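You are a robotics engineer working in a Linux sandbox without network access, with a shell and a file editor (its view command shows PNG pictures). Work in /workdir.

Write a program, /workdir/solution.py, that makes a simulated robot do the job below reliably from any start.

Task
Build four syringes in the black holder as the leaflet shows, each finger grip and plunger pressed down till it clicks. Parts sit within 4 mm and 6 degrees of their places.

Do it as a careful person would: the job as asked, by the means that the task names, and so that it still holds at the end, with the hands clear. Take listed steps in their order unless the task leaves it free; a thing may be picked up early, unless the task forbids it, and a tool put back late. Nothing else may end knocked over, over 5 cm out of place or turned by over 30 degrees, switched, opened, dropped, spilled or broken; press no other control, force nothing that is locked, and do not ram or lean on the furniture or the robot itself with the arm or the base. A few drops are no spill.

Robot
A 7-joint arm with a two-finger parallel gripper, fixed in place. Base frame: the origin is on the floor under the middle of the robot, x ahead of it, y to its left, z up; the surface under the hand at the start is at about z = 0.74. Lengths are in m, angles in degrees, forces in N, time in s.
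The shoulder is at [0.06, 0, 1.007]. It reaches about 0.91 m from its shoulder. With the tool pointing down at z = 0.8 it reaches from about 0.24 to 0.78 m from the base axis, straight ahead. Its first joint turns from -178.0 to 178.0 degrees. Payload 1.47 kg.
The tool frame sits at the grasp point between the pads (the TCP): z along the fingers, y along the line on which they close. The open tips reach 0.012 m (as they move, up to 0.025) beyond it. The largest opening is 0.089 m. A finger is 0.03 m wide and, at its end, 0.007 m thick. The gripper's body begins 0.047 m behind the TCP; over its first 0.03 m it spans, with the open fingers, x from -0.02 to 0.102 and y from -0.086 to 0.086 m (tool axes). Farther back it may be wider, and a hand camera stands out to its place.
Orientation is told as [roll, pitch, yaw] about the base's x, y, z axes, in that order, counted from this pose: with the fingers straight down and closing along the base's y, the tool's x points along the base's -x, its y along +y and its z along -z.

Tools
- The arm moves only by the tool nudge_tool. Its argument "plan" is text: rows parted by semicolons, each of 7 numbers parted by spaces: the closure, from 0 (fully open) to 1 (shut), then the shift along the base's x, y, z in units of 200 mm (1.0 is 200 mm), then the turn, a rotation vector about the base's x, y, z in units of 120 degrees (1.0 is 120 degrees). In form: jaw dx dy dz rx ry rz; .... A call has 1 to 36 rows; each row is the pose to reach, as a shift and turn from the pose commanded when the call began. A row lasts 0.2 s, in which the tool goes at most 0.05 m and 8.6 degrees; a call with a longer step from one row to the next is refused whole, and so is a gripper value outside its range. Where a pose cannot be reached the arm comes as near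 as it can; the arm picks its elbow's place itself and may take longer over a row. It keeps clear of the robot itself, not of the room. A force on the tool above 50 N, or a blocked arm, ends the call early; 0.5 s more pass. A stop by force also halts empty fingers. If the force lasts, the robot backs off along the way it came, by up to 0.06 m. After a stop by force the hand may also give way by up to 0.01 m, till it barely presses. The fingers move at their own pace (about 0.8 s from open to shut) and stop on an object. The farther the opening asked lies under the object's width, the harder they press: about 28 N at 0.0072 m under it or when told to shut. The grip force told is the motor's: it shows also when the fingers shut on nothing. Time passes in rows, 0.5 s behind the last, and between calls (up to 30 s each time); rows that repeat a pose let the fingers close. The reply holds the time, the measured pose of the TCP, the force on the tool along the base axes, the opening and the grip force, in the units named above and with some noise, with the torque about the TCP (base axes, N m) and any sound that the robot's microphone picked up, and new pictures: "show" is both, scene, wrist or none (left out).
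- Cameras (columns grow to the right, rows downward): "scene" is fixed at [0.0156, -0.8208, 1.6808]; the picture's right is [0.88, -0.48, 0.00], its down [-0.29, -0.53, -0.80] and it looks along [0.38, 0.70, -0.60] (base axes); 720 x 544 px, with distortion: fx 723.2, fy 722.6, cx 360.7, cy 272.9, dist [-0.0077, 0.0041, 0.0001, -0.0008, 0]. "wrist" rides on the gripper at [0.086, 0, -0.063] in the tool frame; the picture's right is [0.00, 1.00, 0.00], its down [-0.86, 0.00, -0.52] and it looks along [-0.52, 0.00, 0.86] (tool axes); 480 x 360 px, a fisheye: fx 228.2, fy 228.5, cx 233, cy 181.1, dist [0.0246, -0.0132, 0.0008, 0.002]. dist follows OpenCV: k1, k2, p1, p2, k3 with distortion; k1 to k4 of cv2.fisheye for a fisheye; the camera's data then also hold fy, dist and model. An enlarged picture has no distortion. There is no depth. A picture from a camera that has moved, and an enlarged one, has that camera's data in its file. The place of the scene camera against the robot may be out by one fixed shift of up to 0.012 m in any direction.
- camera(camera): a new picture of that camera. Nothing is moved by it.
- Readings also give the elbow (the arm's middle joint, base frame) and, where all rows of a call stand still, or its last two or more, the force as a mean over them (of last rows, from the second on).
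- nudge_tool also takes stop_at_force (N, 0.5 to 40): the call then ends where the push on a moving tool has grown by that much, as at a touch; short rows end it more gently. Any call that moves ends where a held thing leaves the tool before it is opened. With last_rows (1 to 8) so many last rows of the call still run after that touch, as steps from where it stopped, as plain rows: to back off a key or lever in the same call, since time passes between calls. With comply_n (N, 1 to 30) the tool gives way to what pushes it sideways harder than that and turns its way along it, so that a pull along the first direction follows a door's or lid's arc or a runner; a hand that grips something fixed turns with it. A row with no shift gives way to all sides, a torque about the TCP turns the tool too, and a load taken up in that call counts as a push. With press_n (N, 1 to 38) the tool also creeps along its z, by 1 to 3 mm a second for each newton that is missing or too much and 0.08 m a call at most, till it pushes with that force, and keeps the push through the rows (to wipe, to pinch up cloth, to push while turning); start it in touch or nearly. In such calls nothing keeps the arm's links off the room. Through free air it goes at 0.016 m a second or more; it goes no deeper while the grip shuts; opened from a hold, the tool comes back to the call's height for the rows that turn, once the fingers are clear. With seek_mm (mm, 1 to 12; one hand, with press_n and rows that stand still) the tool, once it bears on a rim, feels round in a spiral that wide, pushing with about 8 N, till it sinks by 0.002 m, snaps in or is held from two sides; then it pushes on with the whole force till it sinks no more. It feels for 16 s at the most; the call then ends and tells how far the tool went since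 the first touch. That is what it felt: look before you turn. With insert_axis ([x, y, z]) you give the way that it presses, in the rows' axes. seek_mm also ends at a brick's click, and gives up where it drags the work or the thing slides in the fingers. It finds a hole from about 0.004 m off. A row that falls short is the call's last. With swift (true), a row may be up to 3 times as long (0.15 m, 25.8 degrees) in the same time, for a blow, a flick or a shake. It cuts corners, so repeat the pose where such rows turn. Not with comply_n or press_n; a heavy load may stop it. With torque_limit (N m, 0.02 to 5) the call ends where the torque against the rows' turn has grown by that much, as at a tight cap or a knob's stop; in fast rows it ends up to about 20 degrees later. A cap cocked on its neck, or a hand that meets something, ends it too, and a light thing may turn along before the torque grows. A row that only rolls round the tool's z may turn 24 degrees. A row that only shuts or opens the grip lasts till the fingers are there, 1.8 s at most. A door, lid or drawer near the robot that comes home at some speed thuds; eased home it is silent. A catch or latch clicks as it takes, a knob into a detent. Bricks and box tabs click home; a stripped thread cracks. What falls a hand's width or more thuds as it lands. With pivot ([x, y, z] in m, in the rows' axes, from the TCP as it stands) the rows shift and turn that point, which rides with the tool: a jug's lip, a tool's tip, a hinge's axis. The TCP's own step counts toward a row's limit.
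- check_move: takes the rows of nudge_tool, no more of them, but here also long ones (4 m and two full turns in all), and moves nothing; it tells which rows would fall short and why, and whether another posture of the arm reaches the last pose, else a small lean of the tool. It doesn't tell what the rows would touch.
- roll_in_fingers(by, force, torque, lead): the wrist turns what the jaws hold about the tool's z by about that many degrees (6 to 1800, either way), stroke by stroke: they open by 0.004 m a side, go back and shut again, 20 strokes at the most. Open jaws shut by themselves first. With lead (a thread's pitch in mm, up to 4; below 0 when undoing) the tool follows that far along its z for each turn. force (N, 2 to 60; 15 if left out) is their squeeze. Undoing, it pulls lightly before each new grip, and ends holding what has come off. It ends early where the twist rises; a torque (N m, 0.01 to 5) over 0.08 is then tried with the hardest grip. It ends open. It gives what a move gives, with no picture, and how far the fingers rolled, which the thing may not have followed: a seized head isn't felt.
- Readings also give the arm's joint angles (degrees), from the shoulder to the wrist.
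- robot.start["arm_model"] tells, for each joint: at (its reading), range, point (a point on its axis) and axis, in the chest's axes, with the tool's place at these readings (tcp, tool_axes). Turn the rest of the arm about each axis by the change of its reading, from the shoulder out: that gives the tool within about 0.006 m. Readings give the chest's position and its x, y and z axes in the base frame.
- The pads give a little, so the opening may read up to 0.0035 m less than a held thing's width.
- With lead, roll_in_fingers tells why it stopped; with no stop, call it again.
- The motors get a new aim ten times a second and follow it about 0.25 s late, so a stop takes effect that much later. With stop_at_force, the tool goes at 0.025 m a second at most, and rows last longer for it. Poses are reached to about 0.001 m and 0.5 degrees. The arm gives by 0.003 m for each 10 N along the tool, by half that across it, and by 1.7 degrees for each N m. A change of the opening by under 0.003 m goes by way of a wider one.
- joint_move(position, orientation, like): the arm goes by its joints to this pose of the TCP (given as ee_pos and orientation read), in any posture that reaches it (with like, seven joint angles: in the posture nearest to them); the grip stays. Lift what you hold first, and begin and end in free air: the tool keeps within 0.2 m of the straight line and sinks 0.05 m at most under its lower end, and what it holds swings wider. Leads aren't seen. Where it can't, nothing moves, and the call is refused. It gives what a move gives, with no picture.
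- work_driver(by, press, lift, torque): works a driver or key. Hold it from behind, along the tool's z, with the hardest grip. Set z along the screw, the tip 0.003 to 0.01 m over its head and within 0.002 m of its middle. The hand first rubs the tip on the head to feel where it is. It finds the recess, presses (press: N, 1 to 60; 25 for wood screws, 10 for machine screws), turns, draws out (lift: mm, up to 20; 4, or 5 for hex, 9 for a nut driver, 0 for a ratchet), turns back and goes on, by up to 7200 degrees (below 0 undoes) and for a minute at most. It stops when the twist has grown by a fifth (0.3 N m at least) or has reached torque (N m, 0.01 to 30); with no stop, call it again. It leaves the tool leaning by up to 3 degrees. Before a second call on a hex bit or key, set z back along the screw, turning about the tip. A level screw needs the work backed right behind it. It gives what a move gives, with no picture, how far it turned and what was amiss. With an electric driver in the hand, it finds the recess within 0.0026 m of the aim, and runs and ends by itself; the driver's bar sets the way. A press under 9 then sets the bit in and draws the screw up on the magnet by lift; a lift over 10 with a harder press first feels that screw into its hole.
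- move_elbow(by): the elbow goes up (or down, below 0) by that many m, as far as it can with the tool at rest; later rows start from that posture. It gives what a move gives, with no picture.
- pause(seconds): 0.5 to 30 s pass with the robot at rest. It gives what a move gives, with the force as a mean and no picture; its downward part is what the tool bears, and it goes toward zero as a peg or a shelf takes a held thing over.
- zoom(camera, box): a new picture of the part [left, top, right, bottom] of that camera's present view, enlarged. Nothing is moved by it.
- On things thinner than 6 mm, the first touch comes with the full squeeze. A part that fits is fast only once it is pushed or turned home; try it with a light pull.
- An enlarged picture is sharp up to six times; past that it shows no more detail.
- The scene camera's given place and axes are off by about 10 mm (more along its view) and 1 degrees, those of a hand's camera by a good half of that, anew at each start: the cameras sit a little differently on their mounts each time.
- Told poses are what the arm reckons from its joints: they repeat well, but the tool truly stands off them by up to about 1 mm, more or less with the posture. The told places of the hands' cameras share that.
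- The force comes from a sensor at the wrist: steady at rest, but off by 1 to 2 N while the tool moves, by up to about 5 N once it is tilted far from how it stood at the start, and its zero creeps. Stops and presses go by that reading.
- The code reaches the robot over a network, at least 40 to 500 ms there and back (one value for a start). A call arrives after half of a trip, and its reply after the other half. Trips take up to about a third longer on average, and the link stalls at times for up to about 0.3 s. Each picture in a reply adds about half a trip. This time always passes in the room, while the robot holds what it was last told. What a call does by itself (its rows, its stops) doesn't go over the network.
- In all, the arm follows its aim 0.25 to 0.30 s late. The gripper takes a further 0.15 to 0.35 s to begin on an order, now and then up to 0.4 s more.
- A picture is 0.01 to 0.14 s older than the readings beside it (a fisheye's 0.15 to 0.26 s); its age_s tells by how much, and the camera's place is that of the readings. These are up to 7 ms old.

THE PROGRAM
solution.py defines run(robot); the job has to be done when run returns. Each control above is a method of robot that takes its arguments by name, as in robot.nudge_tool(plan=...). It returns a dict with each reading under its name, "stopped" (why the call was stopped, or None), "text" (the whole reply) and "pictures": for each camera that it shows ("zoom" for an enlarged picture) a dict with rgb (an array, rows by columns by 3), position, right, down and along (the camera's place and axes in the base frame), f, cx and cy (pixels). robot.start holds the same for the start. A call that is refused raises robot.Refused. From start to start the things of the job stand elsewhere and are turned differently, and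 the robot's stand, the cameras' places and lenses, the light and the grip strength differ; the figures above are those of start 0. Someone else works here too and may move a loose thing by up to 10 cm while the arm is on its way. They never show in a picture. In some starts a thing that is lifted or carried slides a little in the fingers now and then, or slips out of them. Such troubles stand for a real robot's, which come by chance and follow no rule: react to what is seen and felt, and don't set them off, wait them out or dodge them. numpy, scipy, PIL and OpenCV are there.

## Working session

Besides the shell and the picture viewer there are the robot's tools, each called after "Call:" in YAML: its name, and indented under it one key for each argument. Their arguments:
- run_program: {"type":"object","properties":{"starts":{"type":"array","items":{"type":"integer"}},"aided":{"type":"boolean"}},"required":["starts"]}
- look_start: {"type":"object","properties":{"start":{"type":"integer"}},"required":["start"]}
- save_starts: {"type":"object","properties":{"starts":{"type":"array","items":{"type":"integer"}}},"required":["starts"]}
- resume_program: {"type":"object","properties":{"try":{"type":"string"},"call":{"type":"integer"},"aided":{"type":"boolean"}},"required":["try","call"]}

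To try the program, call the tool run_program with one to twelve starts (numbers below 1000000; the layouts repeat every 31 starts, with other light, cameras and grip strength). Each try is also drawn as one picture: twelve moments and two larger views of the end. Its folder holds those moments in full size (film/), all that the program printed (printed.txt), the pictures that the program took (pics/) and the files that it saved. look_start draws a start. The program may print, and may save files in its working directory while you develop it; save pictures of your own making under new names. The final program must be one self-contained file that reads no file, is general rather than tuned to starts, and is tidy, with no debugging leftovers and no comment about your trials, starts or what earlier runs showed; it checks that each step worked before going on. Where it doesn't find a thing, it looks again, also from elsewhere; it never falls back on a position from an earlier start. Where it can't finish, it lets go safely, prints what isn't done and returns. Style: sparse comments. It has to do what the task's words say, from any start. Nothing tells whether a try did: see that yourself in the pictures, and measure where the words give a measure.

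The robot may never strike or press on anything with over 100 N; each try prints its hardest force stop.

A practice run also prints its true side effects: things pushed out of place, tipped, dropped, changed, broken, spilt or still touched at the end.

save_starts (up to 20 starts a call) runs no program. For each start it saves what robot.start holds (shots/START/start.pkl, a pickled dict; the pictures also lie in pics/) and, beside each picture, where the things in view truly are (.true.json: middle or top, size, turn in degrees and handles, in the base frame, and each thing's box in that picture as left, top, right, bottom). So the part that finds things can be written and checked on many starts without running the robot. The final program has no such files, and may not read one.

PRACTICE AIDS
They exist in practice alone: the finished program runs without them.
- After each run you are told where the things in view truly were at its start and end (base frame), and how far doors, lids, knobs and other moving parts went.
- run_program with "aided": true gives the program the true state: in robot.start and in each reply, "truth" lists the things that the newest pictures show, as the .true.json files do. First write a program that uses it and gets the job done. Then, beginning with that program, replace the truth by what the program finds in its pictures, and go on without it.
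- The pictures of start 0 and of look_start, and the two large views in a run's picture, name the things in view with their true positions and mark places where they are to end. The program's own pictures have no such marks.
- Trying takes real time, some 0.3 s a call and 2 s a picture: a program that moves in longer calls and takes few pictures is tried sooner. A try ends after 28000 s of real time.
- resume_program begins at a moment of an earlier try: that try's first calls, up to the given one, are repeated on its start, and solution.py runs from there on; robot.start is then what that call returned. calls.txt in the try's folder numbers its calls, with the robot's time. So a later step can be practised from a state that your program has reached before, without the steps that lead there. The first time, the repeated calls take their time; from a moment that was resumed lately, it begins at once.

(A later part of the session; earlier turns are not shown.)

```bash
cd /workdir && sed -n 1640,1960p solution.py
```

```text
            self.mind()
            if arm.kinematics.easy(tools[i]) and self.can_leave(tools[i], hand, apply(hold.pose, part.hull)):
                yield poses[i]


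# ---------------------------------------------------------------- building

class Builder(Planner):
    def __init__(self, robot):
        super().__init__(robot)
        self.held = self.hold = None
        self.looked_over = False

    def gather(self, kind):
        """Makes sure of as many loose parts of a kind as are still needed."""
        for surveys in range(3):
            while True:
                parts = self.loose_of(kind)
                if sum(part.sure for part in parts) >= self.missing(kind):
                    self.loose = [part for part in self.loose if part.sure or part not in parts]
                    self.lost = [part for part in self.lost if not isinstance(part, kind)]
                    return
                doubtful = [part for part in parts if not part.sure]
                if self.lost:
                    self.look_around(self.lost.pop())
                elif doubtful:
                    self.inspect(max(doubtful, key=lambda part: len(part.failed)))
                else:
                    break
            if parts and surveys:
                return
            self.survey([kind])
        raise Trouble(f"no {kind.name} is to be found")

    def carry(self, part, hold):
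        self.held, self.hold = part, hold
        self.arm.load = np.zeros((0, 3)) if part is None else apply(hold.pose, part.hull)

    def holding(self):
        return self.held is not None and self.arm.width > 0.5 * self.hold.width

    def let_go(self, gape):
        self.arm.set_opening(gape)
        self.carry(None, None)
        self.arm.follow([backed(self.arm.aim, HOVER)], step=0.012)
        self.arm.rest()

    def look_again(self, part):
        before = part.points
        seen = part.fit([self.arm.close_up(before, 0.012)], self.arm.table)
        if not seen or np.abs(part.points - before).max() > 0.006:
            part.sure = False
            raise Trouble(f"a {part.name} is not where it was")

    def grasp(self, part, hold):
        arm, grasp = self.arm, np.linalg.inv(hold.pose)
        part.failed.append(part.pose @ grasp)
        self.mind()
        arm.set_opening(hold.gape)
        arm.travel(backed(part.pose @ grasp, HOVER))
        self.look_again(part)
        try:
            arm.go([backed(part.pose @ grasp, HOVER - 0.01), part.pose @ grasp], step=0.005, stop_at_force=4)
            arm.rest()
            self.look_again(part)
            arm.go([part.pose @ grasp], step=0.002, stop_at_force=4)
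            arm.set_opening(0)
            if not hold.width - 0.005 < arm.width < hold.width + 0.003:
                raise Trouble(f"the fingers missed a {part.name}")
        except Trouble:
            part.sure = False
            self.let_go(hold.gape)
            raise
        self.carry(part, hold)
        part.failed.clear()

    def pick(self, part, hold):
        self.grasp(part, hold)
        self.loose.remove(part)
        self.mind()
        self.arm.go([shifted(self.arm.aim, 0.005 * Z)], step=0.003, stop_at_force=8)
        if isinstance(part, Rod) and abs(part.pose[2, 2]) < 0.5:
            self.arm.draw_out()

    def tool_for(self, pose, shift):
        return shifted(pose, shift) @ np.linalg.inv(self.hold.pose)

    def height_over(self, goal):
        return (self.arm.pose @ self.hold.pose - goal)[2, 3]

    def measure(self, also=()):
        """Measures how the part sits in the fingers; gives the picture."""
        arm, part = self.arm, self.held
        part.pose = arm.pose @ self.hold.pose
        view = arm.close_up(np.vstack([part.points, *also]), 0.012 if also else 0.025)
        if isinstance(part, Plunger):
            view.mask = "filled"
        pinch = arm.pose @ frame(0.014 * Z)
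        swings = np.radians([(0, swing, 0) for swing in (-24, -16, -8, 8, 16, 24)] + [(-9, 0, 0), (9, 0, 0)])
        if not part.fit([view], None, pinch @ frame(axes=turn(swings)) @ np.linalg.inv(pinch) @ part.pose):
            raise Trouble(f"the {part.name} is hard to make out in the fingers")
        self.carry(part, self.hold._replace(pose=np.linalg.inv(arm.pose) @ part.pose))
        return view

    def mouth(self, socket, view):
        """How far the opening that takes the next part lies off its socket's axis."""
        for part in self.built[socket][-1:]:
            part.sure = part.fit_seated(view, self.arm.table, self.seat_of(type(part), socket))
            if not part.sure:
                raise Trouble(f"a {part.name} is not to be seen in its place")
            top = apply(part.pose, part.hull[:, 2].max() * Z)
            return (top - apply(self.holder, socket * Y)) * (1, 1, 0)
        return 0 * Z

    def press_to(self, tools, force, step=0.0015):
        """Goes slowly through poses or to a touch; tells whether it touched."""
        stopped = self.arm.follow(tools, step=step, stop_at_force=force)
        if stopped and "force" not in stopped:
            raise Trouble(stopped)
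        return bool(stopped)

    def caught(self, goal):
        return self.height_over(goal) < self.held.entry - self.held.play

    def push_home(self, goal, off):
        """Lowers the held part till it is home or stuck; tells whether it is caught in its seat."""
        part, clicks = self.held, self.arm.clicks
        if isinstance(part, Rod):
            ways = [off + (part.entry - 0.012) * Z, 0.004 * Z]
            ways = [self.tool_for(goal, way) for way in ways if way[2] < self.height_over(goal)]
            if ways and self.press_to(ways, 5, 0.004) and not self.caught(goal):
                return False
            off = 0 * Z
        for force in (4, 7, 11):
            touched = self.press_to([self.tool_for(goal, off - 0.007 * Z)], force)
            if self.arm.clicks > clicks or (isinstance(part, Barrel) and touched and self.height_over(goal) < 0.003):
                return True
            if not self.caught(goal):
                if isinstance(part, Grip):
                    self.arm.seek()
                break
        return self.arm.clicks > clicks or self.caught(goal)

    def leave(self, socket, clicks):
        """Lets go of the part in a socket and looks how it sits."""
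        part = self.held
        part.pose = self.arm.pose @ self.hold.pose
        if part not in self.built[socket]:
            self.built[socket].append(part)
        self.built[socket][-1].sure = False
        self.let_go(self.hold.width + 0.01)
        part.clicked |= self.arm.clicks > clicks
        self.confirm(socket)

    def seat(self, socket, goal):
        arm, part = self.arm, self.held
        part.failed.append(goal)
        self.mind()
        arm.travel(self.perch(part, self.hold, goal))
        below = [apply(goal, circle(0.025, part.entry + z, 8)) for z in (0, -0.02) if self.built[socket]]
        off = self.mouth(socket, self.measure(below))
        clicks = arm.clicks
        try:
            arm.go([self.tool_for(goal, off + (part.entry + z) * Z) for z in (0.012, 0.004)], step=0.012)
            if not self.push_home(goal, off):
                self.press_to([shifted(arm.aim, (part.entry + 0.008 - self.height_over(goal)) * Z)], 10, 0.004)
                if arm.clicks == clicks:
                    raise Trouble(f"a {part.name} did not go in")
                self.press_to([self.tool_for(goal, -0.002 * Z)], 3)
        except Trouble:
            arm.rest()
            if self.holding() and arm.clicks == clicks and not self.caught(goal):
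                raise
        part.failed.clear()
        self.leave(socket, clicks)

    def astray(self, socket):
        """How far a socket's finger grip is off its place, and by how much it is turned."""
        pose, seat = self.built[socket][1].pose, self.seat_of(Grip, socket)
        return np.linalg.norm((pose - seat)[:2, 3]), abs(wrap(2 * (heading(pose[:3, 0]) - heading(seat[:3, 0])))) / 2

    def amiss(self, socket, slack=0.6):
        """The parts in a socket that have not clicked or sit askew."""
        stack = self.built[socket]
        askew = len(stack) > 1 and np.any(np.array(self.astray(socket)) > slack * np.array([0.004, np.radians(5.5)]))
        return [part for part in stack[:0:-1] if not part.clicked or (askew and part is stack[1])]

    def correct(self, socket, part):
        """Takes hold of a part in its socket, sets it straight and presses it home."""
        arm, kind = self.arm, type(part)
        part.corrections += 1
        hold = next(self.picks(part, self.built[socket]), None)
        if hold is None:
            raise Trouble(f"a {part.name} in the holder cannot be reached")
        self.built[socket][-1].sure = False
        self.grasp(part, hold)
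        clicks = arm.clicks
        try:
            seats = [self.seat_of(kind, socket, spin) for spin in kind.spins]
            goal = max(seats, key=lambda seat: seat[:3, 0] @ part.pose[:3, 0])
            self.press_to([self.tool_for(goal, max(0.0005, self.height_over(goal)) * Z)], 8)
            if not part.clicked:
                self.push_home(goal, 0 * Z)
        finally:
            self.leave(socket, clicks)

    def set_aside(self):
        """Puts the held part down on a clear stretch of the table, if it can, where it is easy to take."""
        arm, part, places = self.arm, self.held, []
        for pose in itertools.islice(self.free_places(part, self.hold), 25):
            places.append(pose)
            if not self.open_sockets(type(part)) or self.handy(type(part)(pose)):
                places = [pose]
                break
        if not places:
            raise Trouble(f"there is no room to put a {part.name} down")
        self.mind()
        arm.travel(self.tool_for(places[0], 0.03 * Z))
        with contextlib.suppress(Trouble):
            self.measure()
        self.press_to([self.tool_for(places[0], 0.006 * Z)], 4, 0.005)
        self.press_to([self.tool_for(places[0], -0.004 * Z)], 3)
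        self.loose.append(type(part)(arm.pose @ self.hold.pose))
        self.loose[-1].failed.append(arm.pose)
        self.let_go(self.hold.width + 0.02)

    def put_down_here(self):
        self.press_to([shifted(self.arm.aim, (self.arm.table - self.arm.aim[2, 3]) * Z)], 3, 0.005)
        self.let_go(self.hold.width + 0.02)

    def take(self, kind):
        """Picks up a part of a kind, but first whatever barrels in the holder would hem in."""
        self.gather(kind)
        parts = sorted(self.loose_of(kind), key=lambda part: (len(part.failed), -round(part.pose[2, 2])))
        early = parts + self.loose_of(Grip) if kind is Barrel else []
        early = [part for part in early if len(part.failed) < 2 and self.cramped(part)]
        choice = self.choose(early) or self.choose(parts)
        if choice is None:
            for part in parts:
                part.sure = False
            raise Trouble(f"no {kind.name} can be reached")
        if choice[0].sure:
            self.pick(*choice)
        else:
            self.inspect(choice[0])

    def next_step(self):
        """The thing to do next, or None when all is done."""
        if self.holder is None:
            return self.calibrate
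        if not self.surveys:
            return partial(self.survey, KINDS)
        kind = next((kind for kind in KINDS if self.missing(kind)), None)
        if self.held is not None:
            wanted = type(self.held) is kind and len(self.held.failed) < 4 and self.held.seatable(self.hold)
            plan = wanted and self.plan_seat(self.held, self.hold)
            return partial(self.seat, *plan) if plan else self.set_aside
        for socket in self.sockets:
            if self.built[socket] and not self.built[socket][-1].sure:
                return partial(self.check, socket)
            for part in self.amiss(socket):
                if part.corrections < 3:
                    return partial(self.correct, socket, part)
        if kind is not None:
            return partial(self.take, kind)
        return None if self.looked_over else self.look_over

    def look_over(self):
        self.looked_over = True
        for socket in self.sockets:
            self.built[socket][-1].sure = False

    def recover(self):
        self.arm.rest()
        if self.held is not None and not self.holding():
            self.held.pose = self.arm.pose @ self.hold.pose
            self.lost.append(self.held)
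            self.carry(None, None)

    def attempt(self, step):
        """Does a step; tells whether it went well."""
        try:
            step()
        except (Trouble, self.arm.robot.Refused) as trouble:
            print(f"Setback: {trouble}.")
            self.recover()
            return False
        return True

    def build(self):
        """Works step by step; after many setbacks it leaves the least advanced syringe and goes on with the rest."""
        setbacks = collections.Counter()
        for _ in range(MAX_STEPS):
            step = self.next_step()
            if step is None or not self.sockets:
                break
            stage = sum(map(self.missing, KINDS))
            setbacks[stage] += not self.attempt(step)
            if setbacks[stage] > MAX_SETBACKS:
                self.sockets.remove(min(self.sockets, key=lambda y: len(self.built[y])))
        for step in (self.set_aside, self.set_aside, self.put_down_here):
            if self.held is not None:
                self.attempt(step)
        self.mind()
        self.attempt(self.arm.unwind)

    def report(self):
        gaps = collections.Counter(kind.name for stack in self.built.values() for kind in KINDS[len(stack):])
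        faults = [f"{count} x {name} not fitted" for name, count in gaps.items()]
        faults += [f"a {part.name} is not properly seated" for socket in SOCKETS for part in self.amiss(socket, 1)]
        print("Not done: " + "; ".join(faults) + "." if faults else "All four syringes are built.")


def run(robot):
    builder = Builder(robot)
    builder.build()
    builder.report()
```

Call:
run_program:
  starts: [279,280,282,283,285,286,288,289,291,292,294,295]

```text
start 279: the program ran to its end; ended at 779 s after 430 calls; force stops 0; side effects: none; picture: runs/034_start279/film.png
truly, at the start (base frame, m): glass barrel middle [0.515, 0.351, 0.793], turned 159.0 degrees; glass barrel middle [0.588, 0.23, 0.793], turned -63.0 degrees; glass barrel middle [0.689, 0.377, 0.793], turned 24.0 degrees; glass barrel middle [0.454, 0.164, 0.752], turned 38.0 degrees; finger grip middle [0.446, 0.086, 0.745], turned 12.0 degrees; plunger middle [0.613, -0.199, 0.807], turned -58.0 degrees; finger grip middle [0.438, 0.42, 0.745], turned 143.0 degrees; plunger middle [0.64, -0.242, 0.807], turned -38.0 degrees; finger grip middle [0.32, 0.109, 0.745], turned -79.0 degrees; plunger middle [0.666, -0.284, 0.807], turned -18.0 degrees; finger grip middle [0.642, 0.142, 0.745], turned 28.0 degrees; plunger middle [0.692, -0.327, 0.807], turned 2.0 degrees; leaflet middle [0.815, 0.11, 0.873], turned -87.0 degrees; barrel stand middle [0.608, 0.358, 0.767], turned 0.0 degrees
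truly, at the end (base frame, m): glass barrel middle [0.538, 0.218, 0.802], turned 158.0 degrees; glass barrel middle [0.538, -0.102, 0.801], turned 12.0 degrees; glass barrel middle [0.538, -0.037, 0.801], turned -95.0 degrees; glass barrel middle [0.538, 0.153, 0.801], turned -129.0 degrees; finger grip middle [0.538, -0.037, 0.855], turned 90.0 degrees; plunger middle [0.538, -0.037, 0.83], turned 2.0 degrees; finger grip middle [0.538, -0.102, 0.855], turned -91.0 degrees; plunger middle [0.538, -0.102, 0.83], turned 7.0 degrees; finger grip middle [0.539, 0.219, 0.855], turned 90.0 degrees; plunger middle [0.538, 0.153, 0.83], turned 42.0 degrees; finger grip middle [0.538, 0.153, 0.855], turned -90.0 degrees; plunger middle [0.538, 0.218, 0.83], turned 66.0 degrees; barrel stand middle [0.608, 0.358, 0.767], turned 0.0 degrees; leaflet middle [0.815, 0.11, 0.873], turned -87.0 degrees
All four syringes are built.

start 280: the program ran to its end; ended at 703 s after 386 calls; force stops 0; side effects: none; picture: runs/034_start280/film.png
truly, at the start (base frame, m): glass barrel middle [0.492, 0.248, 0.793], turned 1.0 degrees; glass barrel middle [0.518, 0.372, 0.793], turned 124.0 degrees; glass barrel middle [0.637, 0.507, 0.793], turned 99.0 degrees; glass barrel middle [0.413, 0.08, 0.793], turned -23.0 degrees; finger grip middle [0.562, 0.307, 0.745], turned -91.0 degrees; plunger middle [0.679, -0.161, 0.807], turned -98.0 degrees; finger grip middle [0.367, -0.078, 0.745], turned -158.0 degrees; plunger middle [0.672, -0.21, 0.807], turned -78.0 degrees; finger grip middle [0.463, -0.077, 0.745], turned -143.0 degrees; plunger middle [0.665, -0.26, 0.807], turned -58.0 degrees; finger grip middle [0.672, -0.052, 0.745], turned 126.0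 degrees; plunger middle [0.659, -0.309, 0.807], turned -38.0 degrees
truly, at the end (base frame, m): glass barrel middle [0.588, 0.153, 0.801], turned 2.0 degrees; glass barrel middle [0.588, -0.102, 0.801], turned 99.0 degrees; glass barrel middle [0.588, 0.218, 0.801], turned -94.0 degrees; glass barrel middle [0.588, -0.037, 0.801], turned -112.0 degrees; finger grip middle [0.588, 0.218, 0.855], turned 92.0 degrees; plunger middle [0.588, 0.218, 0.83], turned 161.0 degrees; finger grip middle [0.588, -0.102, 0.855], turned 90.0 degrees; plunger middle [0.588, -0.102, 0.83], turned 27.0 degrees; finger grip middle [0.588, 0.153, 0.855], turned -90.0 degrees; plunger middle [0.588, 0.153, 0.83], turned 2.0 degrees; finger grip middle [0.588, -0.037, 0.855], turned -90.0 degrees; plunger middle [0.588, -0.037, 0.83], turned -126.0 degrees; barrel stand middle [0.658, 0.358, 0.767], turned 0.0 degrees
All four syringes are built.

start 282: the program ran to its end; ended at 823 s after 411 calls; force stops 0; side effects: none; picture: runs/034_start282/film.png
truly, at the start (base frame, m): glass barrel middle [0.539, 0.327, 0.793], turned 127.0 degrees; glass barrel middle [0.414, 0.107, 0.793], turned 50.0 degrees; glass barrel middle [0.669, 0.502, 0.793], turned -135.0 degrees; glass barrel middle [0.458, 0.042, 0.793], turned -145.0 degrees; finger grip middle [0.329, 0.132, 0.745], turned -18.0 degrees; plunger middle [0.546, -0.233, 0.807], turned -98.0 degrees; finger grip middle [0.306, -0.126, 0.745], turned 130.0 degrees; plunger middle [0.539, -0.282, 0.807], turned -78.0 degrees; finger grip middle [0.639, 0.147, 0.745], turned -169.0 degrees; plunger middle [0.532, -0.332, 0.807], turned -58.0 degrees; finger grip middle [0.693, -0.159,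 0.745], turned 60.0 degrees; plunger middle [0.524, -0.381, 0.807], turned -38.0 degrees
truly, at the end (base frame, m): glass barrel middle [0.538, 0.218, 0.801], turned 124.0 degrees; glass barrel middle [0.538, 0.153, 0.801], turned 43.0 degrees; glass barrel middle [0.538, -0.102, 0.802], turned 20.0 degrees; glass barrel middle [0.538, -0.037, 0.801], turned -115.0 degrees; finger grip middle [0.538, 0.218, 0.855], turned 89.0 degrees; plunger middle [0.538, -0.102, 0.83], turned -173.0 degrees; finger grip middle [0.538, 0.153, 0.855], turned 90.0 degrees; plunger middle [0.538, 0.153, 0.83], turned -154.0 degrees; finger grip middle [0.538, -0.036, 0.855], turned 90.0 degrees; plunger middle [0.538, -0.036, 0.83], turned -144.0 degrees; finger grip middle [0.538, -0.102, 0.855], turned 91.0 degrees; plunger middle [0.538, 0.218, 0.83], turned 52.0 degrees; barrel stand middle [0.608, 0.358, 0.767], turned 0.0 degrees; leaflet middle [0.812, 0.139, 0.873], turned -92.0 degrees
All four syringes are built.

start 283: the program ran to its end; ended at 731 s after 411 calls; force stops 0; side effects: none; picture: runs/034_start283/film.png
truly, at the start (base frame, m): glass barrel middle [0.548, 0.542, 0.793], turned 70.0 degrees; glass barrel middle [0.653, 0.367, 0.793], turned 145.0 degrees; glass barrel middle [0.656, 0.613, 0.793], turned 88.0 degrees; glass barrel middle [0.626, 0.113, 0.793], turned -51.0 degrees; finger grip middle [0.423, 0.132, 0.745], turned -89.0 degrees; plunger middle [0.721, -0.084, 0.807], turned -92.0 degrees; finger grip middle [0.481, 0.412, 0.745], turned -32.0 degrees; plunger middle [0.72, -0.134, 0.807], turned -72.0 degrees; finger grip middle [0.362, -0.024, 0.745], turned 87.0 degrees; plunger middle [0.718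, -0.184, 0.807], turned -52.0 degrees; finger grip middle [0.636, 0.247, 0.745], turned 68.0 degrees; plunger middle [0.716, -0.234, 0.807], turned -32.0 degrees; plunger stand middle [0.719, -0.159, 0.755], turned -2.0 degrees
truly, at the end (base frame, m): glass barrel middle [0.538, 0.318, 0.802], turned 118.0 degrees; glass barrel middle [0.538, -0.002, 0.801], turned -171.0 degrees; glass barrel middle [0.538, 0.253, 0.801], turned 178.0 degrees; glass barrel middle [0.538, 0.063, 0.801], turned -3.0 degrees; finger grip middle [0.538, 0.063, 0.855], turned 91.0 degrees; plunger middle [0.538, 0.063, 0.83], turned 178.0 degrees; finger grip middle [0.538, 0.318, 0.855], turned -90.0 degrees; plunger middle [0.538, 0.253, 0.83], turned -134.0 degrees; finger grip middle [0.538, -0.002, 0.855], turned -90.0 degrees; plunger middle [0.538, 0.318, 0.83], turned 98.0 degrees; finger grip middle [0.538, 0.253, 0.855], turned 91.0 degrees; plunger middle [0.538, -0.002, 0.83], turned 66.0 degrees; barrel stand middle [0.608, 0.458, 0.767], turned 0.0 degrees
All four syringes are built.

start 285: the program ran to its end; ended at 1014 s after 526 calls; force stops 0; side effects: none; picture: runs/034_start285/film.png
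truly, at the start (base frame, m): glass barrel middle [0.579, 0.521, 0.793], turned 91.0 degrees; glass barrel middle [0.454, 0.212, 0.793], turned 85.0 degrees; glass barrel middle [0.633, 0.524, 0.793], turned 6.0 degrees; glass barrel middle [0.561, 0.13, 0.759], turned 109.0 degrees; finger grip middle [0.433, 0.243, 0.745], turned 108.0 degrees; plunger middle [0.65, -0.199, 0.807], turned -62.0 degrees; finger grip middle [0.629, 0.115, 0.745], turned 73.0 degrees; plunger middle [0.673, -0.244, 0.807], turned -42.0 degrees; finger grip middle [0.371, -0.085, 0.745], turned -34.0 degrees; plunger middle [0.697, -0.288, 0.807], turned -22.0 degrees; finger grip middle [0.635, -0.003, 0.745], turned -71.0 degrees; plunger middle [0.721, -0.332, 0.807], turned -2.0 degrees; plunger stand middle [0.685, -0.266, 0.755], turned 28.0 degrees
truly, at the end (base frame, m): glass barrel middle [0.538, -0.102, 0.801], turned 13.0 degrees; glass barrel middle [0.538, -0.037, 0.802], turned 52.0 degrees; glass barrel middle [0.538, 0.218, 0.801], turned -140.0 degrees; glass barrel middle [0.538, 0.153, 0.801], turned 78.0 degrees; finger grip middle [0.538, 0.218, 0.855], turned -91.0 degrees; plunger middle [0.538, -0.037, 0.83], turned -6.0 degrees; finger grip middle [0.538, -0.102, 0.855], turned -90.0 degrees; plunger middle [0.538, -0.102, 0.83], turned -147.0 degrees; finger grip middle [0.538, 0.153, 0.855], turned -90.0 degrees; plunger middle [0.538, 0.153, 0.83], turned 2.0 degrees; finger grip middle [0.538, -0.038, 0.855], turned 90.0 degrees; plunger middle [0.538, 0.218, 0.83], turned 13.0 degrees; barrel stand middle [0.608, 0.358, 0.767], turned 0.0 degrees; leaflet middle [0.796, 0.099, 0.873], turned -91.0 degrees
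Setback: a barrel is not where it was.
Setback: a barrel is not where it was.
Setback: a barrel is not where it was.
Setback: stopped in row 19: the held thing left the tool; the commanded pose is now the measured one.
All four syringes are built.

start 286: the program ran to its end; ended at 822 s after 400 calls; force stops 0; side effects: none; picture: runs/034_start286/film.png
truly, at the start (base frame, m): glass barrel middle [0.481, 0.448, 0.793], turned 95.0 degrees; glass barrel middle [0.7, 0.562, 0.793], turned -178.0 degrees; glass barrel middle [0.437, 0.311, 0.793], turned 37.0 degrees; glass barrel middle [0.688, 0.513, 0.793], turned -110.0 degrees; finger grip middle [0.376, 0.277, 0.745], turned 105.0 degrees; plunger middle [0.612, -0.085, 0.807], turned -82.0 degrees; finger grip middle [0.414, -0.047, 0.745], turned 104.0 degrees; plunger middle [0.619, -0.134, 0.807], turned -62.0 degrees; finger grip middle [0.511, -0.119, 0.745], turned -103.0 degrees; plunger middle [0.626, -0.184, 0.807], turned -42.0 degrees; finger grip middle [0.408, 0.136, 0.745], turned -146.0 degrees; plunger middle [0.633, -0.233, 0.807], turned -22.0 degrees; plunger stand middle [0.622, -0.159, 0.755], turned 8.0 degrees
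truly, at the end (base frame, m): glass barrel middle [0.538, 0.318, 0.801], turned 124.0 degrees; glass barrel middle [0.538, 0.063, 0.801], turned -1.0 degrees; glass barrel middle [0.538, 0.253, 0.801], turned 23.0 degrees; glass barrel middle [0.538, -0.002, 0.801], turned 10.0 degrees; finger grip middle [0.538, 0.318, 0.855], turned -90.0 degrees; plunger middle [0.538, -0.002, 0.83], turned -172.0 degrees; finger grip middle [0.538, -0.002, 0.855], turned -90.0 degrees; plunger middle [0.538, 0.253, 0.83], turned 58.0 degrees; finger grip middle [0.538, 0.063, 0.855], turned 90.0 degrees; plunger middle [0.538, 0.063, 0.83], turned -136.0 degrees; finger grip middle [0.538, 0.253, 0.855], turned -90.0 degrees; plunger middle [0.538, 0.318, 0.83], turned 68.0 degrees; barrel stand middle [0.608, 0.458, 0.767], turned 0.0 degrees
All four syringes are built.

start 288: the program ran to its end; ended at 908 s after 549 calls; force stops 0; side effects: none; picture: runs/034_start288/film.png
truly, at the start (base frame, m): glass barrel middle [0.66, 0.13, 0.793], turned 101.0 degrees; glass barrel middle [0.475, 0.361, 0.793], turned -21.0 degrees; glass barrel middle [0.532, 0.34, 0.793], turned -21.0 degrees; glass barrel middle [0.541, 0.06, 0.759], turned 108.0 degrees; finger grip middle [0.417, 0.212, 0.745], turned -178.0 degrees; plunger middle [0.632, -0.209, 0.807], turned -78.0 degrees; finger grip middle [0.656, 0.172, 0.745], turned 159.0 degrees; plunger middle [0.642, -0.258, 0.807], turned -58.0 degrees; finger grip middle [0.376, 0.129, 0.745], turned 172.0 degrees; plunger middle [0.652, -0.307, 0.807], turned -38.0 degrees; finger grip middle [0.363, -0.168, 0.745], turned -13.0 degrees; plunger middle [0.663, -0.356, 0.807], turned -18.0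 degrees; plunger stand middle [0.647, -0.283, 0.755], turned 12.0 degrees
truly, at the end (base frame, m): glass barrel middle [0.538, -0.102, 0.801], turned 106.0 degrees; glass barrel middle [0.538, -0.037, 0.802], turned 143.0 degrees; glass barrel middle [0.538, 0.218, 0.802], turned 41.0 degrees; glass barrel middle [0.538, 0.153, 0.801], turned 106.0 degrees; finger grip middle [0.538, 0.218, 0.855], turned -90.0 degrees; plunger middle [0.632, -0.209, 0.807], turned -78.0 degrees; finger grip middle [0.656, 0.172, 0.745], turned 159.0 degrees; plunger middle [0.642, -0.258, 0.807], turned -58.0 degrees; finger grip middle [0.376, 0.129, 0.745], turned 172.0 degrees; plunger middle [0.652, -0.307, 0.807], turned -38.0 degrees; finger grip middle [0.363, -0.168, 0.745], turned -13.0 degrees; plunger middle [0.663, -0.356, 0.807], turned -18.0 degrees; plunger stand middle [0.647, -0.283, 0.755], turned 12.0 degrees; leaflet middle [0.812, 0.165, 0.873], turned -90.0 degrees
.
Setback: the arm fell short.
Setback: the arm fell short.
Setback: the arm fell short.
Setback: the arm fell short.
Setback: the arm fell short.
Setback: the arm fell short.
Setback: the arm fell short.
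Setback: the arm fell short.
Setback: the arm fell short.
Setback: the arm fell short.
Setback: the arm fell short.
Setback: the arm fell short.
Setback: the arm fell short.
Setback: the arm fell short.
Setback: the arm fell short.
Setback: the arm fell short.
Setback: the arm fell short.
Setback: the arm fell short.
Setback: the arm fell short.
Setback: the arm fell short.
Setback: the arm fell short.
Setback: the arm fell short.
Setback: the arm fell short.
Setback: the arm fell short.
Setback: the arm fell short.
Setback: the arm fell short.
Setback: the arm fell short.
Setback: the arm fell short.
Setback: the arm fell short.
Setback: the arm fell short.
Setback: the arm fell short.
Setback: the arm fell short.
Setback: the arm fell short.
Setback: the arm fell short.
Setback: the arm fell short.
Setback: the arm fell short.
Setback: the arm fell short.
Setback: the arm fell short.
Setback: the arm fell short.
Setback: the arm fell short.
Setback: the arm fell short.
Setback: the arm fell short.
Setback: the arm fell short.
Setback: the arm fell short.
Setback: the arm fell short.
Setback: the arm fell short.
Setback: the arm fell short.
Setback: the arm fell short.
Setback: the arm fell short.
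Setback: the arm fell short.
Setback: the arm fell short.
Setback: the arm fell short.
Setback: the arm fell short.
Setback: the arm fell short.
Setback: the arm fell short.
Setback: the arm fell short.
Setback: the arm fell short.
Setback: the arm fell short.
Setback: the arm fell short.
Setback: the arm fell short.
Setback: the arm fell short.
Setback: the arm fell short.
Setback: the arm fell short.
Setback: the arm fell short.
Setback: the arm fell short.
Setback: the arm fell short.
Setback: the arm fell short.
Setback: the arm fell short.
Setback: the arm fell short.
Setback: the arm fell short.
Setback: the arm fell short.
Setback: the arm fell short.
Setback: the arm fell short.
Setback: the arm fell short.
Setback: the arm fell short.
Setback: the arm fell short.
Setback: the arm fell short.
Setback: the arm fell short.
Setback: the arm fell short.
Setback: the arm fell short.
Setback: the arm fell short.
Setback: the arm fell short.
Setback: the arm fell short.
Setback: the arm fell short.
Not done: 3 x finger grip not fitted; 4 x plunger not fitted.

start 289: the program ran to its end; ended at 749 s after 393 calls; force stops 0; side effects: none; picture: runs/034_start289/film.png
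truly, at the start (base frame, m): glass barrel middle [0.77, 0.374, 0.793], turned 76.0 degrees; glass barrel middle [0.499, 0.168, 0.793], turned 42.0 degrees; glass barrel middle [0.709, 0.524, 0.793], turned -135.0 degrees; glass barrel middle [0.614, 0.321, 0.793], turned -59.0 degrees; finger grip middle [0.501, 0.249, 0.745], turned -123.0 degrees; plunger middle [0.681, -0.231, 0.807], turned -95.0 degrees; finger grip middle [0.516, -0.143, 0.745], turned 89.0 degrees; plunger middle [0.677, -0.281, 0.807], turned -75.0 degrees; finger grip middle [0.753, 0.08, 0.745], turned -108.0 degrees; plunger middle [0.673, -0.331, 0.807], turned -55.0 degrees; finger grip middle [0.714, -0.114, 0.745], turned 4.0 degrees; plunger middle [0.669, -0.38, 0.807], turned -35.0 degrees; plunger stand middle [0.675, -0.306, 0.755], turned -5.0 degrees
truly, at the end (base frame, m): glass barrel middle [0.638, -0.037, 0.802], turned -5.0 degrees; glass barrel middle [0.638, 0.153, 0.802], turned -78.0 degrees; glass barrel middle [0.638, -0.102, 0.802], turned -82.0 degrees; glass barrel middle [0.638, 0.218, 0.801], turned 32.0 degrees; finger grip middle [0.638, 0.218, 0.855], turned -90.0 degrees; plunger middle [0.638, -0.037, 0.83], turned -4.0 degrees; finger grip middle [0.639, -0.102, 0.855], turned 89.0 degrees; plunger middle [0.638, -0.102, 0.83], turned 15.0 degrees; finger grip middle [0.638, 0.153, 0.855], turned -91.0 degrees; plunger middle [0.638, 0.153, 0.83], turned 19.0 degrees; finger grip middle [0.638, -0.037, 0.855], turned 93.0 degrees; plunger middle [0.638, 0.218, 0.83], turned 55.0 degrees
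All four syringes are built.

start 291: the program ran to its end; ended at 872 s after 421 calls; force stops 0; side effects: none; picture: runs/034_start291/film.png
truly, at the start (base frame, m): glass barrel middle [0.553, 0.541, 0.793], turned -85.0 degrees; glass barrel middle [0.701, 0.334, 0.753], turned -108.0 degrees; glass barrel middle [0.627, 0.117, 0.793], turned -22.0 degrees; glass barrel middle [0.469, 0.142, 0.793], turned -137.0 degrees; finger grip middle [0.332, 0.256, 0.745], turned -152.0 degrees; plunger middle [0.5, -0.173, 0.807], turned -75.0 degrees; finger grip middle [0.465, 0.342, 0.745], turned -43.0 degrees; plunger middle [0.513, -0.221, 0.807], turned -55.0 degrees; finger grip middle [0.654, -0.237, 0.745], turned 155.0 degrees; plunger middle [0.526, -0.269, 0.807], turned -35.0 degrees; finger grip middle [0.649, 0.224, 0.745], turned 37.0 degrees; plunger middle [0.539, -0.317, 0.807], turned -15.0 degrees; barrel stand middle [0.608, 0.39, 0.767], turned 8.0 degrees
truly, at the end (base frame, m): glass barrel middle [0.538, 0.268, 0.801], turned -69.0 degrees; glass barrel middle [0.538, 0.013, 0.801], turned 163.0 degrees; glass barrel middle [0.538, -0.052, 0.801], turned -67.0 degrees; glass barrel middle [0.538, 0.203, 0.801], turned 119.0 degrees; finger grip middle [0.538, -0.052, 0.855], turned 91.0 degrees; plunger middle [0.538, 0.268, 0.83], turned 0.0 degrees; finger grip middle [0.538, 0.013, 0.855], turned -90.0 degrees; plunger middle [0.538, -0.052, 0.83], turned 5.0 degrees; finger grip middle [0.538, 0.268, 0.855], turned -89.0 degrees; plunger middle [0.538, 0.203, 0.83], turned -54.0 degrees; finger grip middle [0.538, 0.203, 0.855], turned 90.0 degrees; plunger middle [0.538, 0.013, 0.83], turned 46.0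 degrees; barrel stand middle [0.608, 0.39, 0.767], turned 8.0 degrees
All four syringes are built.

start 292: the program ran to its end; ended at 682 s after 388 calls; force stops 0; side effects: none; picture: runs/034_start292/film.png
truly, at the start (base frame, m): glass barrel middle [0.442, 0.389, 0.793], turned -174.0 degrees; glass barrel middle [0.439, 0.273, 0.793], turned 175.0 degrees; glass barrel middle [0.517, 0.224, 0.801], turned 118.0 degrees; glass barrel middle [0.593, 0.158, 0.753], turned 23.0 degrees; finger grip middle [0.406, 0.035, 0.745], turned -174.0 degrees; plunger middle [0.551, -0.152, 0.807], turned -87.0 degrees; finger grip middle [0.413, -0.039, 0.745], turned 161.0 degrees; plunger middle [0.554, -0.202, 0.807], turned -67.0 degrees; finger grip middle [0.423, 0.119, 0.745], turned 28.0 degrees; plunger middle [0.556, -0.252, 0.807], turned -47.0 degrees; finger grip middle [0.644, 0.061, 0.745], turned 69.0 degrees; plunger middle [0.559, -0.302, 0.807], turned -27.0 degrees
truly, at the end (base frame, m): glass barrel middle [0.538, 0.268, 0.801], turned 65.0 degrees; glass barrel middle [0.538, -0.052, 0.801], turned 56.0 degrees; glass barrel middle [0.538, 0.013, 0.801], turned 178.0 degrees; glass barrel middle [0.538, 0.203, 0.801], turned -90.0 degrees; finger grip middle [0.538, 0.013, 0.855], turned 91.0 degrees; plunger middle [0.538, -0.052, 0.83], turned 3.0 degrees; finger grip middle [0.538, -0.052, 0.855], turned -90.0 degrees; plunger middle [0.538, 0.013, 0.83], turned 8.0 degrees; finger grip middle [0.538, 0.203, 0.855], turned 90.0 degrees; plunger middle [0.538, 0.268, 0.83], turned -137.0 degrees; finger grip middle [0.538, 0.268, 0.855], turned -92.0 degrees; plunger middle [0.538, 0.203, 0.83], turned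 -87.0 degrees; barrel stand middle [0.608, 0.408, 0.767], turned 0.0 degrees; leaflet middle [0.799, 0.214, 0.873], turned -86.0 degrees
All four syringes are built.

start 294: the program ran to its end; ended at 708 s after 384 calls; force stops 0; side effects: none; picture: runs/034_start294/film.png
truly, at the start (base frame, m): glass barrel middle [0.682, 0.226, 0.793], turned -122.0 degrees; glass barrel middle [0.753, 0.198, 0.793], turned -176.0 degrees; glass barrel middle [0.636, 0.466, 0.793], turned -32.0 degrees; glass barrel middle [0.707, 0.099, 0.793], turned -23.0 degrees; finger grip middle [0.482, 0.033, 0.745], turned 173.0 degrees; plunger middle [0.696, -0.137, 0.807], turned -90.0 degrees; finger grip middle [0.598, 0.376, 0.745], turned 136.0 degrees; plunger middle [0.696, -0.187, 0.807], turned -70.0 degrees; finger grip middle [0.47, 0.117, 0.745], turned 154.0 degrees; plunger middle [0.697, -0.237, 0.807], turned -50.0 degrees; finger grip middle [0.602, -0.156, 0.745], turned -10.0 degrees; plunger middle [0.697, -0.287, 0.807], turned -30.0 degrees
truly, at the end (base frame, m): glass barrel middle [0.638, 0.268, 0.801], turned -139.0 degrees; glass barrel middle [0.638, -0.052, 0.801], turned -176.0 degrees; glass barrel middle [0.638, 0.013, 0.801], turned -16.0 degrees; glass barrel middle [0.638, 0.203, 0.801], turned -49.0 degrees; finger grip middle [0.638, 0.268, 0.855], turned 90.0 degrees; plunger middle [0.638, 0.013, 0.83], turned 165.0 degrees; finger grip middle [0.638, 0.013, 0.855], turned -90.0 degrees; plunger middle [0.638, 0.203, 0.83], turned 36.0 degrees; finger grip middle [0.638, 0.203, 0.855], turned -90.0 degrees; plunger middle [0.638, -0.052, 0.83], turned -124.0 degrees; finger grip middle [0.638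, -0.052, 0.855], turned 89.0 degrees; plunger middle [0.638, 0.268, 0.83], turned 76.0 degrees
All four syringes are built.

start 295: the program ran to its end; ended at 702 s after 386 calls; force stops 0; side effects: none; picture: runs/034_start295/film.png
truly, at the start (base frame, m): glass barrel middle [0.488, 0.432, 0.793], turned -142.0 degrees; glass barrel middle [0.597, 0.192, 0.793], turned 20.0 degrees; glass barrel middle [0.459, 0.055, 0.793], turned 31.0 degrees; glass barrel middle [0.599, 0.137, 0.793], turned -66.0 degrees; finger grip middle [0.437, 0.278, 0.745], turned -42.0 degrees; plunger middle [0.606, -0.229, 0.807], turned -58.0 degrees; finger grip middle [0.385, -0.077, 0.745], turned -63.0 degrees; plunger middle [0.632, -0.271, 0.807], turned -38.0 degrees; finger grip middle [0.346, 0.056, 0.745], turned 105.0 degrees; plunger middle [0.659, -0.313, 0.807], turned -18.0 degrees; finger grip middle [0.643, 0.046, 0.745], turned 124.0 degrees; plunger middle [0.686, -0.356, 0.807], turned 2.0 degrees; plunger stand middle [0.646, -0.292, 0.755], turned 32.0 degrees
truly, at the end (base frame, m): glass barrel middle [0.537, -0.037, 0.801], turned 24.0 degrees; glass barrel middle [0.538, -0.102, 0.801], turned 99.0 degrees; glass barrel middle [0.538, 0.153, 0.801], turned -150.0 degrees; glass barrel middle [0.538, 0.218, 0.801], turned -155.0 degrees; finger grip middle [0.538, -0.102, 0.855], turned 91.0 degrees; plunger middle [0.538, -0.102, 0.83], turned -13.0 degrees; finger grip middle [0.538, 0.218, 0.855], turned 90.0 degrees; plunger middle [0.538, 0.218, 0.83], turned 8.0 degrees; finger grip middle [0.538, 0.153, 0.855], turned -91.0 degrees; plunger middle [0.538, 0.153, 0.83], turned 87.0 degrees; finger grip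 middle [0.537, -0.037, 0.855], turned 91.0 degrees; plunger middle [0.537, -0.037, 0.83], turned 62.0 degrees; barrel stand middle [0.608, 0.358, 0.767], turned 0.0 degrees; leaflet middle [0.81, 0.169, 0.873], turned -87.0 degrees
All four syringes are built.
```

```bash
cd /workdir; uniq -c runs/034_start288/printed.txt; sed -n 190,290p runs/034_start288/calls.txt | tr '\n' ';'; echo; cat devtail.py; cat mk.sh
```

```text
     85 Setback: the arm fell short.
      1 Not done: 3 x finger grip not fitted; 4 x plunger not fitted.
190 369.7 s nudge_tool;191 370.8 s pause;192 372.4 s nudge_tool;193 373.9 s nudge_tool;194 375.4 s nudge_tool;195 376.5 s pause;196 378.1 s nudge_tool;197 379.6 s nudge_tool;198 381.1 s nudge_tool;199 382.3 s pause;200 383.8 s nudge_tool;201 385.3 s nudge_tool;202 386.8 s nudge_tool;203 388.0 s pause;204 389.5 s nudge_tool;205 391.0 s nudge_tool;206 392.6 s nudge_tool;207 393.7 s pause;208 395.2 s nudge_tool;209 396.8 s nudge_tool;210 398.3 s nudge_tool;211 399.4 s pause;212 401.1 s nudge_tool;213 402.6 s nudge_tool;214 404.2 s nudge_tool;215 405.3 s pause;216 406.9 s nudge_tool;217 409.2 s nudge_tool;218 411.5 s nudge_tool;219 412.6 s pause;220 414.2 s nudge_tool;221 415.7 s nudge_tool;222 417.2 s nudge_tool;223 418.4 s pause;224 419.9 s nudge_tool;225 421.4 s nudge_tool;226 422.9 s nudge_tool;227 424.1 s pause;228 425.6 s nudge_tool;229 427.1 s nudge_tool;230 428.7 s nudge_tool;231 429.8 s pause;232 431.3 s nudge_tool;233 432.9 s nudge_tool;234 434.4 s nudge_tool;235 435.5 s pause;236 437.1 s nudge_tool;237 438.6 s nudge_tool;238 440.1 s nudge_tool;239 441.2 s pause;240 442.8 s nudge_tool;241 444.3 s nudge_tool;242 445.8 s nudge_tool;243 447.0 s pause;244 448.5 s nudge_tool;245 450.0 s nudge_tool;246 451.5 s nudge_tool;247 452.7 s pause;248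 454.2 s nudge_tool;249 455.7 s nudge_tool;250 457.3 s nudge_tool;251 458.4 s pause;252 459.9 s nudge_tool;253 461.5 s nudge_tool;254 463.0 s nudge_tool;255 464.1 s pause;256 465.7 s nudge_tool;257 467.2 s nudge_tool;258 468.7 s nudge_tool;259 469.9 s pause;260 471.4 s nudge_tool;261 472.9 s nudge_tool;262 474.4 s nudge_tool;263 475.6 s pause;264 477.1 s nudge_tool;265 478.6 s nudge_tool;266 480.1 s nudge_tool;267 481.3 s pause;268 482.8 s nudge_tool;269 484.3 s nudge_tool;270 485.9 s nudge_tool;271 487.0 s pause;272 488.5 s nudge_tool;273 490.1 s nudge_tool;274 491.6 s nudge_tool;275 492.7 s pause;276 494.3 s nudge_tool;277 495.8 s nudge_tool;278 497.3 s nudge_tool;279 498.4 s pause;280 500.0 s nudge_tool;281 501.5 s nudge_tool;282 503.0 s nudge_tool;283 504.1 s pause;284 505.6 s nudge_tool;285 507.2 s nudge_tool;286 508.7 s nudge_tool;287 509.8 s pause;288 511.4 s nudge_tool;289 512.9 s nudge_tool;290 514.4 s nudge_tool;


# ---- dev logging
import pickle as _pickle, time as _time, resource as _resource, traceback as _tb
_S = dict(n=0, v=0, truth=[], clock=0, q=[])
_calls = open('calls.log', 'w', buffering=1); _views = open('views.pkl', 'wb')
def _note(*a): print('## [%d t=%.0f]' % (_S['n'], _S['clock']), *a, file=_calls)
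_print = print
def print(*a, **k):
    if k: return _print(*a, **k)
    _print('[%d t=%.0f]' % (_S['n'], _S['clock']), *a); _note(*a)
class _Rec:
    def __init__(s, robot): s._r = robot; s.start = robot.start; s.Refused = robot.Refused
    def __getattr__(s, name):
        def call(**kw):
            _S['n'] += 1
            try: r = getattr(s._r, name)(**kw)
            except s.Refused as e:
                print('REFUSED', name, e); raise
            if 'truth' in r: _S['truth'] = r['truth']
            _S['clock'] = r.get('clock', _S['clock'])
            print(_S['n'], name, kw['plan'].count(';') + 1 if 'plan' in kw else '', {k: v for k, v in kw.items() if k != 'plan'},
                  *[r.get(k) for k in ('clock', 'ee_pos', 'orientation', 'wrist_force', 'width', 'joint angles', 'heard', 'stopped')], file=_calls)
            st = r.get('stopped') or ''
            if (st and 'as much as was asked' not in st and 'it sank' not in st) or r.get('heard') not in (None, 'snap'): print(name, st[:120], '| heard', r.get('heard'))
            return r
        return call
_view = Arm.view
def _v(self, picture):
    view = _view(self, picture); view.index = -1
    if picture.get('rgb') is not self.lens['rgb'] or picture is self.lens:
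        view.index = _S['v']; _S['v'] += 1
        _pickle.dump(dict(call=_S['n'], picture=picture, tool=view.tool, width=view.width, mount=self.mount.copy(), truth=_S['truth']), _views); _views.flush()
    return view
Arm.view = _v
_NAMES = {'barrel': 'glass barrel', 'finger grip': 'finger grip', 'plunger': 'plunger'}
def _err(name, pose):
    mid = apply(pose, {'barrel': 0.0535, 'finger grip': 0.005, 'plunger': 0.055}[name] * Z)
    out = '%s tilt %.1f' % (mid.round(4), np.degrees(angle_between(pose[:3, 2], Z)))
    T = [t for t in _S['truth'] if t['name'] == _NAMES[name]]
    if T:
        t = min(T, key=lambda t: np.linalg.norm(t['centre'] - mid)); out += ' err %s ttilt %s' % (((mid - t['centre']) * 1000).round(), t['tilt'])
    return out
def _wrap(owner, name, text, out=_note):
    f = owner[name] if isinstance(owner, dict) else getattr(owner, name)
    static = not isinstance(owner, dict) and isinstance(owner.__dict__.get(name), staticmethod)
    def g(*a, **k):
        r = f(*a, **k); t = text(r, *a, **k)
        if t: out(t)
        return r
    if isinstance(owner, dict): owner[name] = g
    else: setattr(owner, name, staticmethod(g) if static else g)
for _k in KINDS: _wrap(_k, 'refined', lambda r, *a: _S['q'].append(r[1]))
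def _fit(r, self, views, table=None, guesses=()):
    _pickle.dump(dict(fit=self.name, views=[getattr(v, 'index', -1) for v in views], pose=self.pose, ok=r, table=table), _views)
    q, _S['q'] = _S['q'], []
    return '  fit %s v%s %s q=%.2f/%.2f %s' % (self.name, [getattr(v, 'index', -1) for v in views], 'ok' if r else 'NO', q[0], max(q), _err(self.name, self.pose))
for _k in KINDS: _wrap(_k, 'fit', _fit)
_wrap(globals(), 'seated_barrel', lambda r, view, p: '  seated v%s q=%.2f %s' % (view.index, r[1], _err('barrel', r[0])))
def _hold(h): return 'swing %.1f roll %.1f at %s w %.0f/%.0f' % (np.degrees(np.arctan2(-h.pose[0, 2], -h.pose[2, 2])), np.degrees(h.pose[1, 2]), (h.pose[:3, 3] * 1000).round(1), h.width * 1000, h.gape * 1000)
_wrap(Builder, 'calibrate', lambda r, s: (_pickle.dump(dict(holder=s.holder, mount=s.arm.mount.copy()), _views), 'holder %s %.1f mount %s' % (s.holder[:3, 3].round(4), np.degrees(heading(s.holder[:3, 0])), (s.arm.mount * 1000).round(1)))[1])
_wrap(Builder, 'note_parts', lambda r, s, kind, *a: 'noted %s: %s' % (kind.name, ' '.join(str(p.middle.round(3)) + '*' * p.sure for p in s.loose_of(kind))))
_wrap(Builder, 'grasp', lambda r, s, p, h: 'PICKED %s %s width %.4f q %s' % (p.name, _hold(h), s.arm.width, np.degrees(s.arm.joints).round()))
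_wrap(Builder, 'measure', lambda r, s, *a: '  in hand %s' % _hold(s.hold))
_wrap(Builder, 'mouth', lambda r, s, *a: '  mouth %s' % (r * 1000).round(1))
_wrap(Builder, 'push_home', lambda r, s, g, o: '  pushed %s height %.1f clicks %d' % (r, 1000 * s.height_over(g), s.arm.clicks))
_wrap(Builder, 'confirm', lambda r, s, y: 'CONFIRM %s %.3f sure %s clicked %s %s' % (s.built[y][-1].name, y, s.built[y][-1].sure, s.built[y][-1].clicked,
      'astray %.1f mm %.1f deg' % (s.astray(y)[0] * 1000, np.degrees(s.astray(y)[1])) if len(s.built[y]) > 1 else ''))
_wrap(Builder, 'set_aside', lambda r, s: 'ASIDE ' + s.loose[-1].name, print)
_wrap(Builder, 'correct', lambda r, s, y, p: 'CORRECTED %s astray %.1f mm %.1f deg' % (p.name, s.astray(y)[0] * 1000, np.degrees(s.astray(y)[1])), print)
_wrap(Builder, 'look_around', lambda r, s, p: 'looked around for ' + p.name, print)
_wrap(Builder, 'survey', lambda r, s, k: 'surveyed again' if s.surveys > 1 else '', print)
_wrap(Arm, 'seek', lambda r, s: 'seek %s' % s.reading.get('heard'), print)
_wrap(Mover, 'unwind', lambda r, s: 'unwound %s' % np.degrees(s.joints).round())
_run = run
def run(robot):
    rec = _Rec(robot); t = _time.time()
    try: _run(rec)
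    except Exception: print('CRASH', _tb.format_exc()[-1500:])
    print('real', round(_time.time() - t), 'cpu', round(_time.process_time()), 'pics', _S['v'], 'MB', _resource.getrusage(0).ru_maxrss // 1000)
cd /workdir; cat src/*.py devtail.py > solution.py; python3 -m pyflakes solution.py 2>/dev/null; python3 -c "import ast;ast.parse(open('/workdir/solution.py').read())"
```

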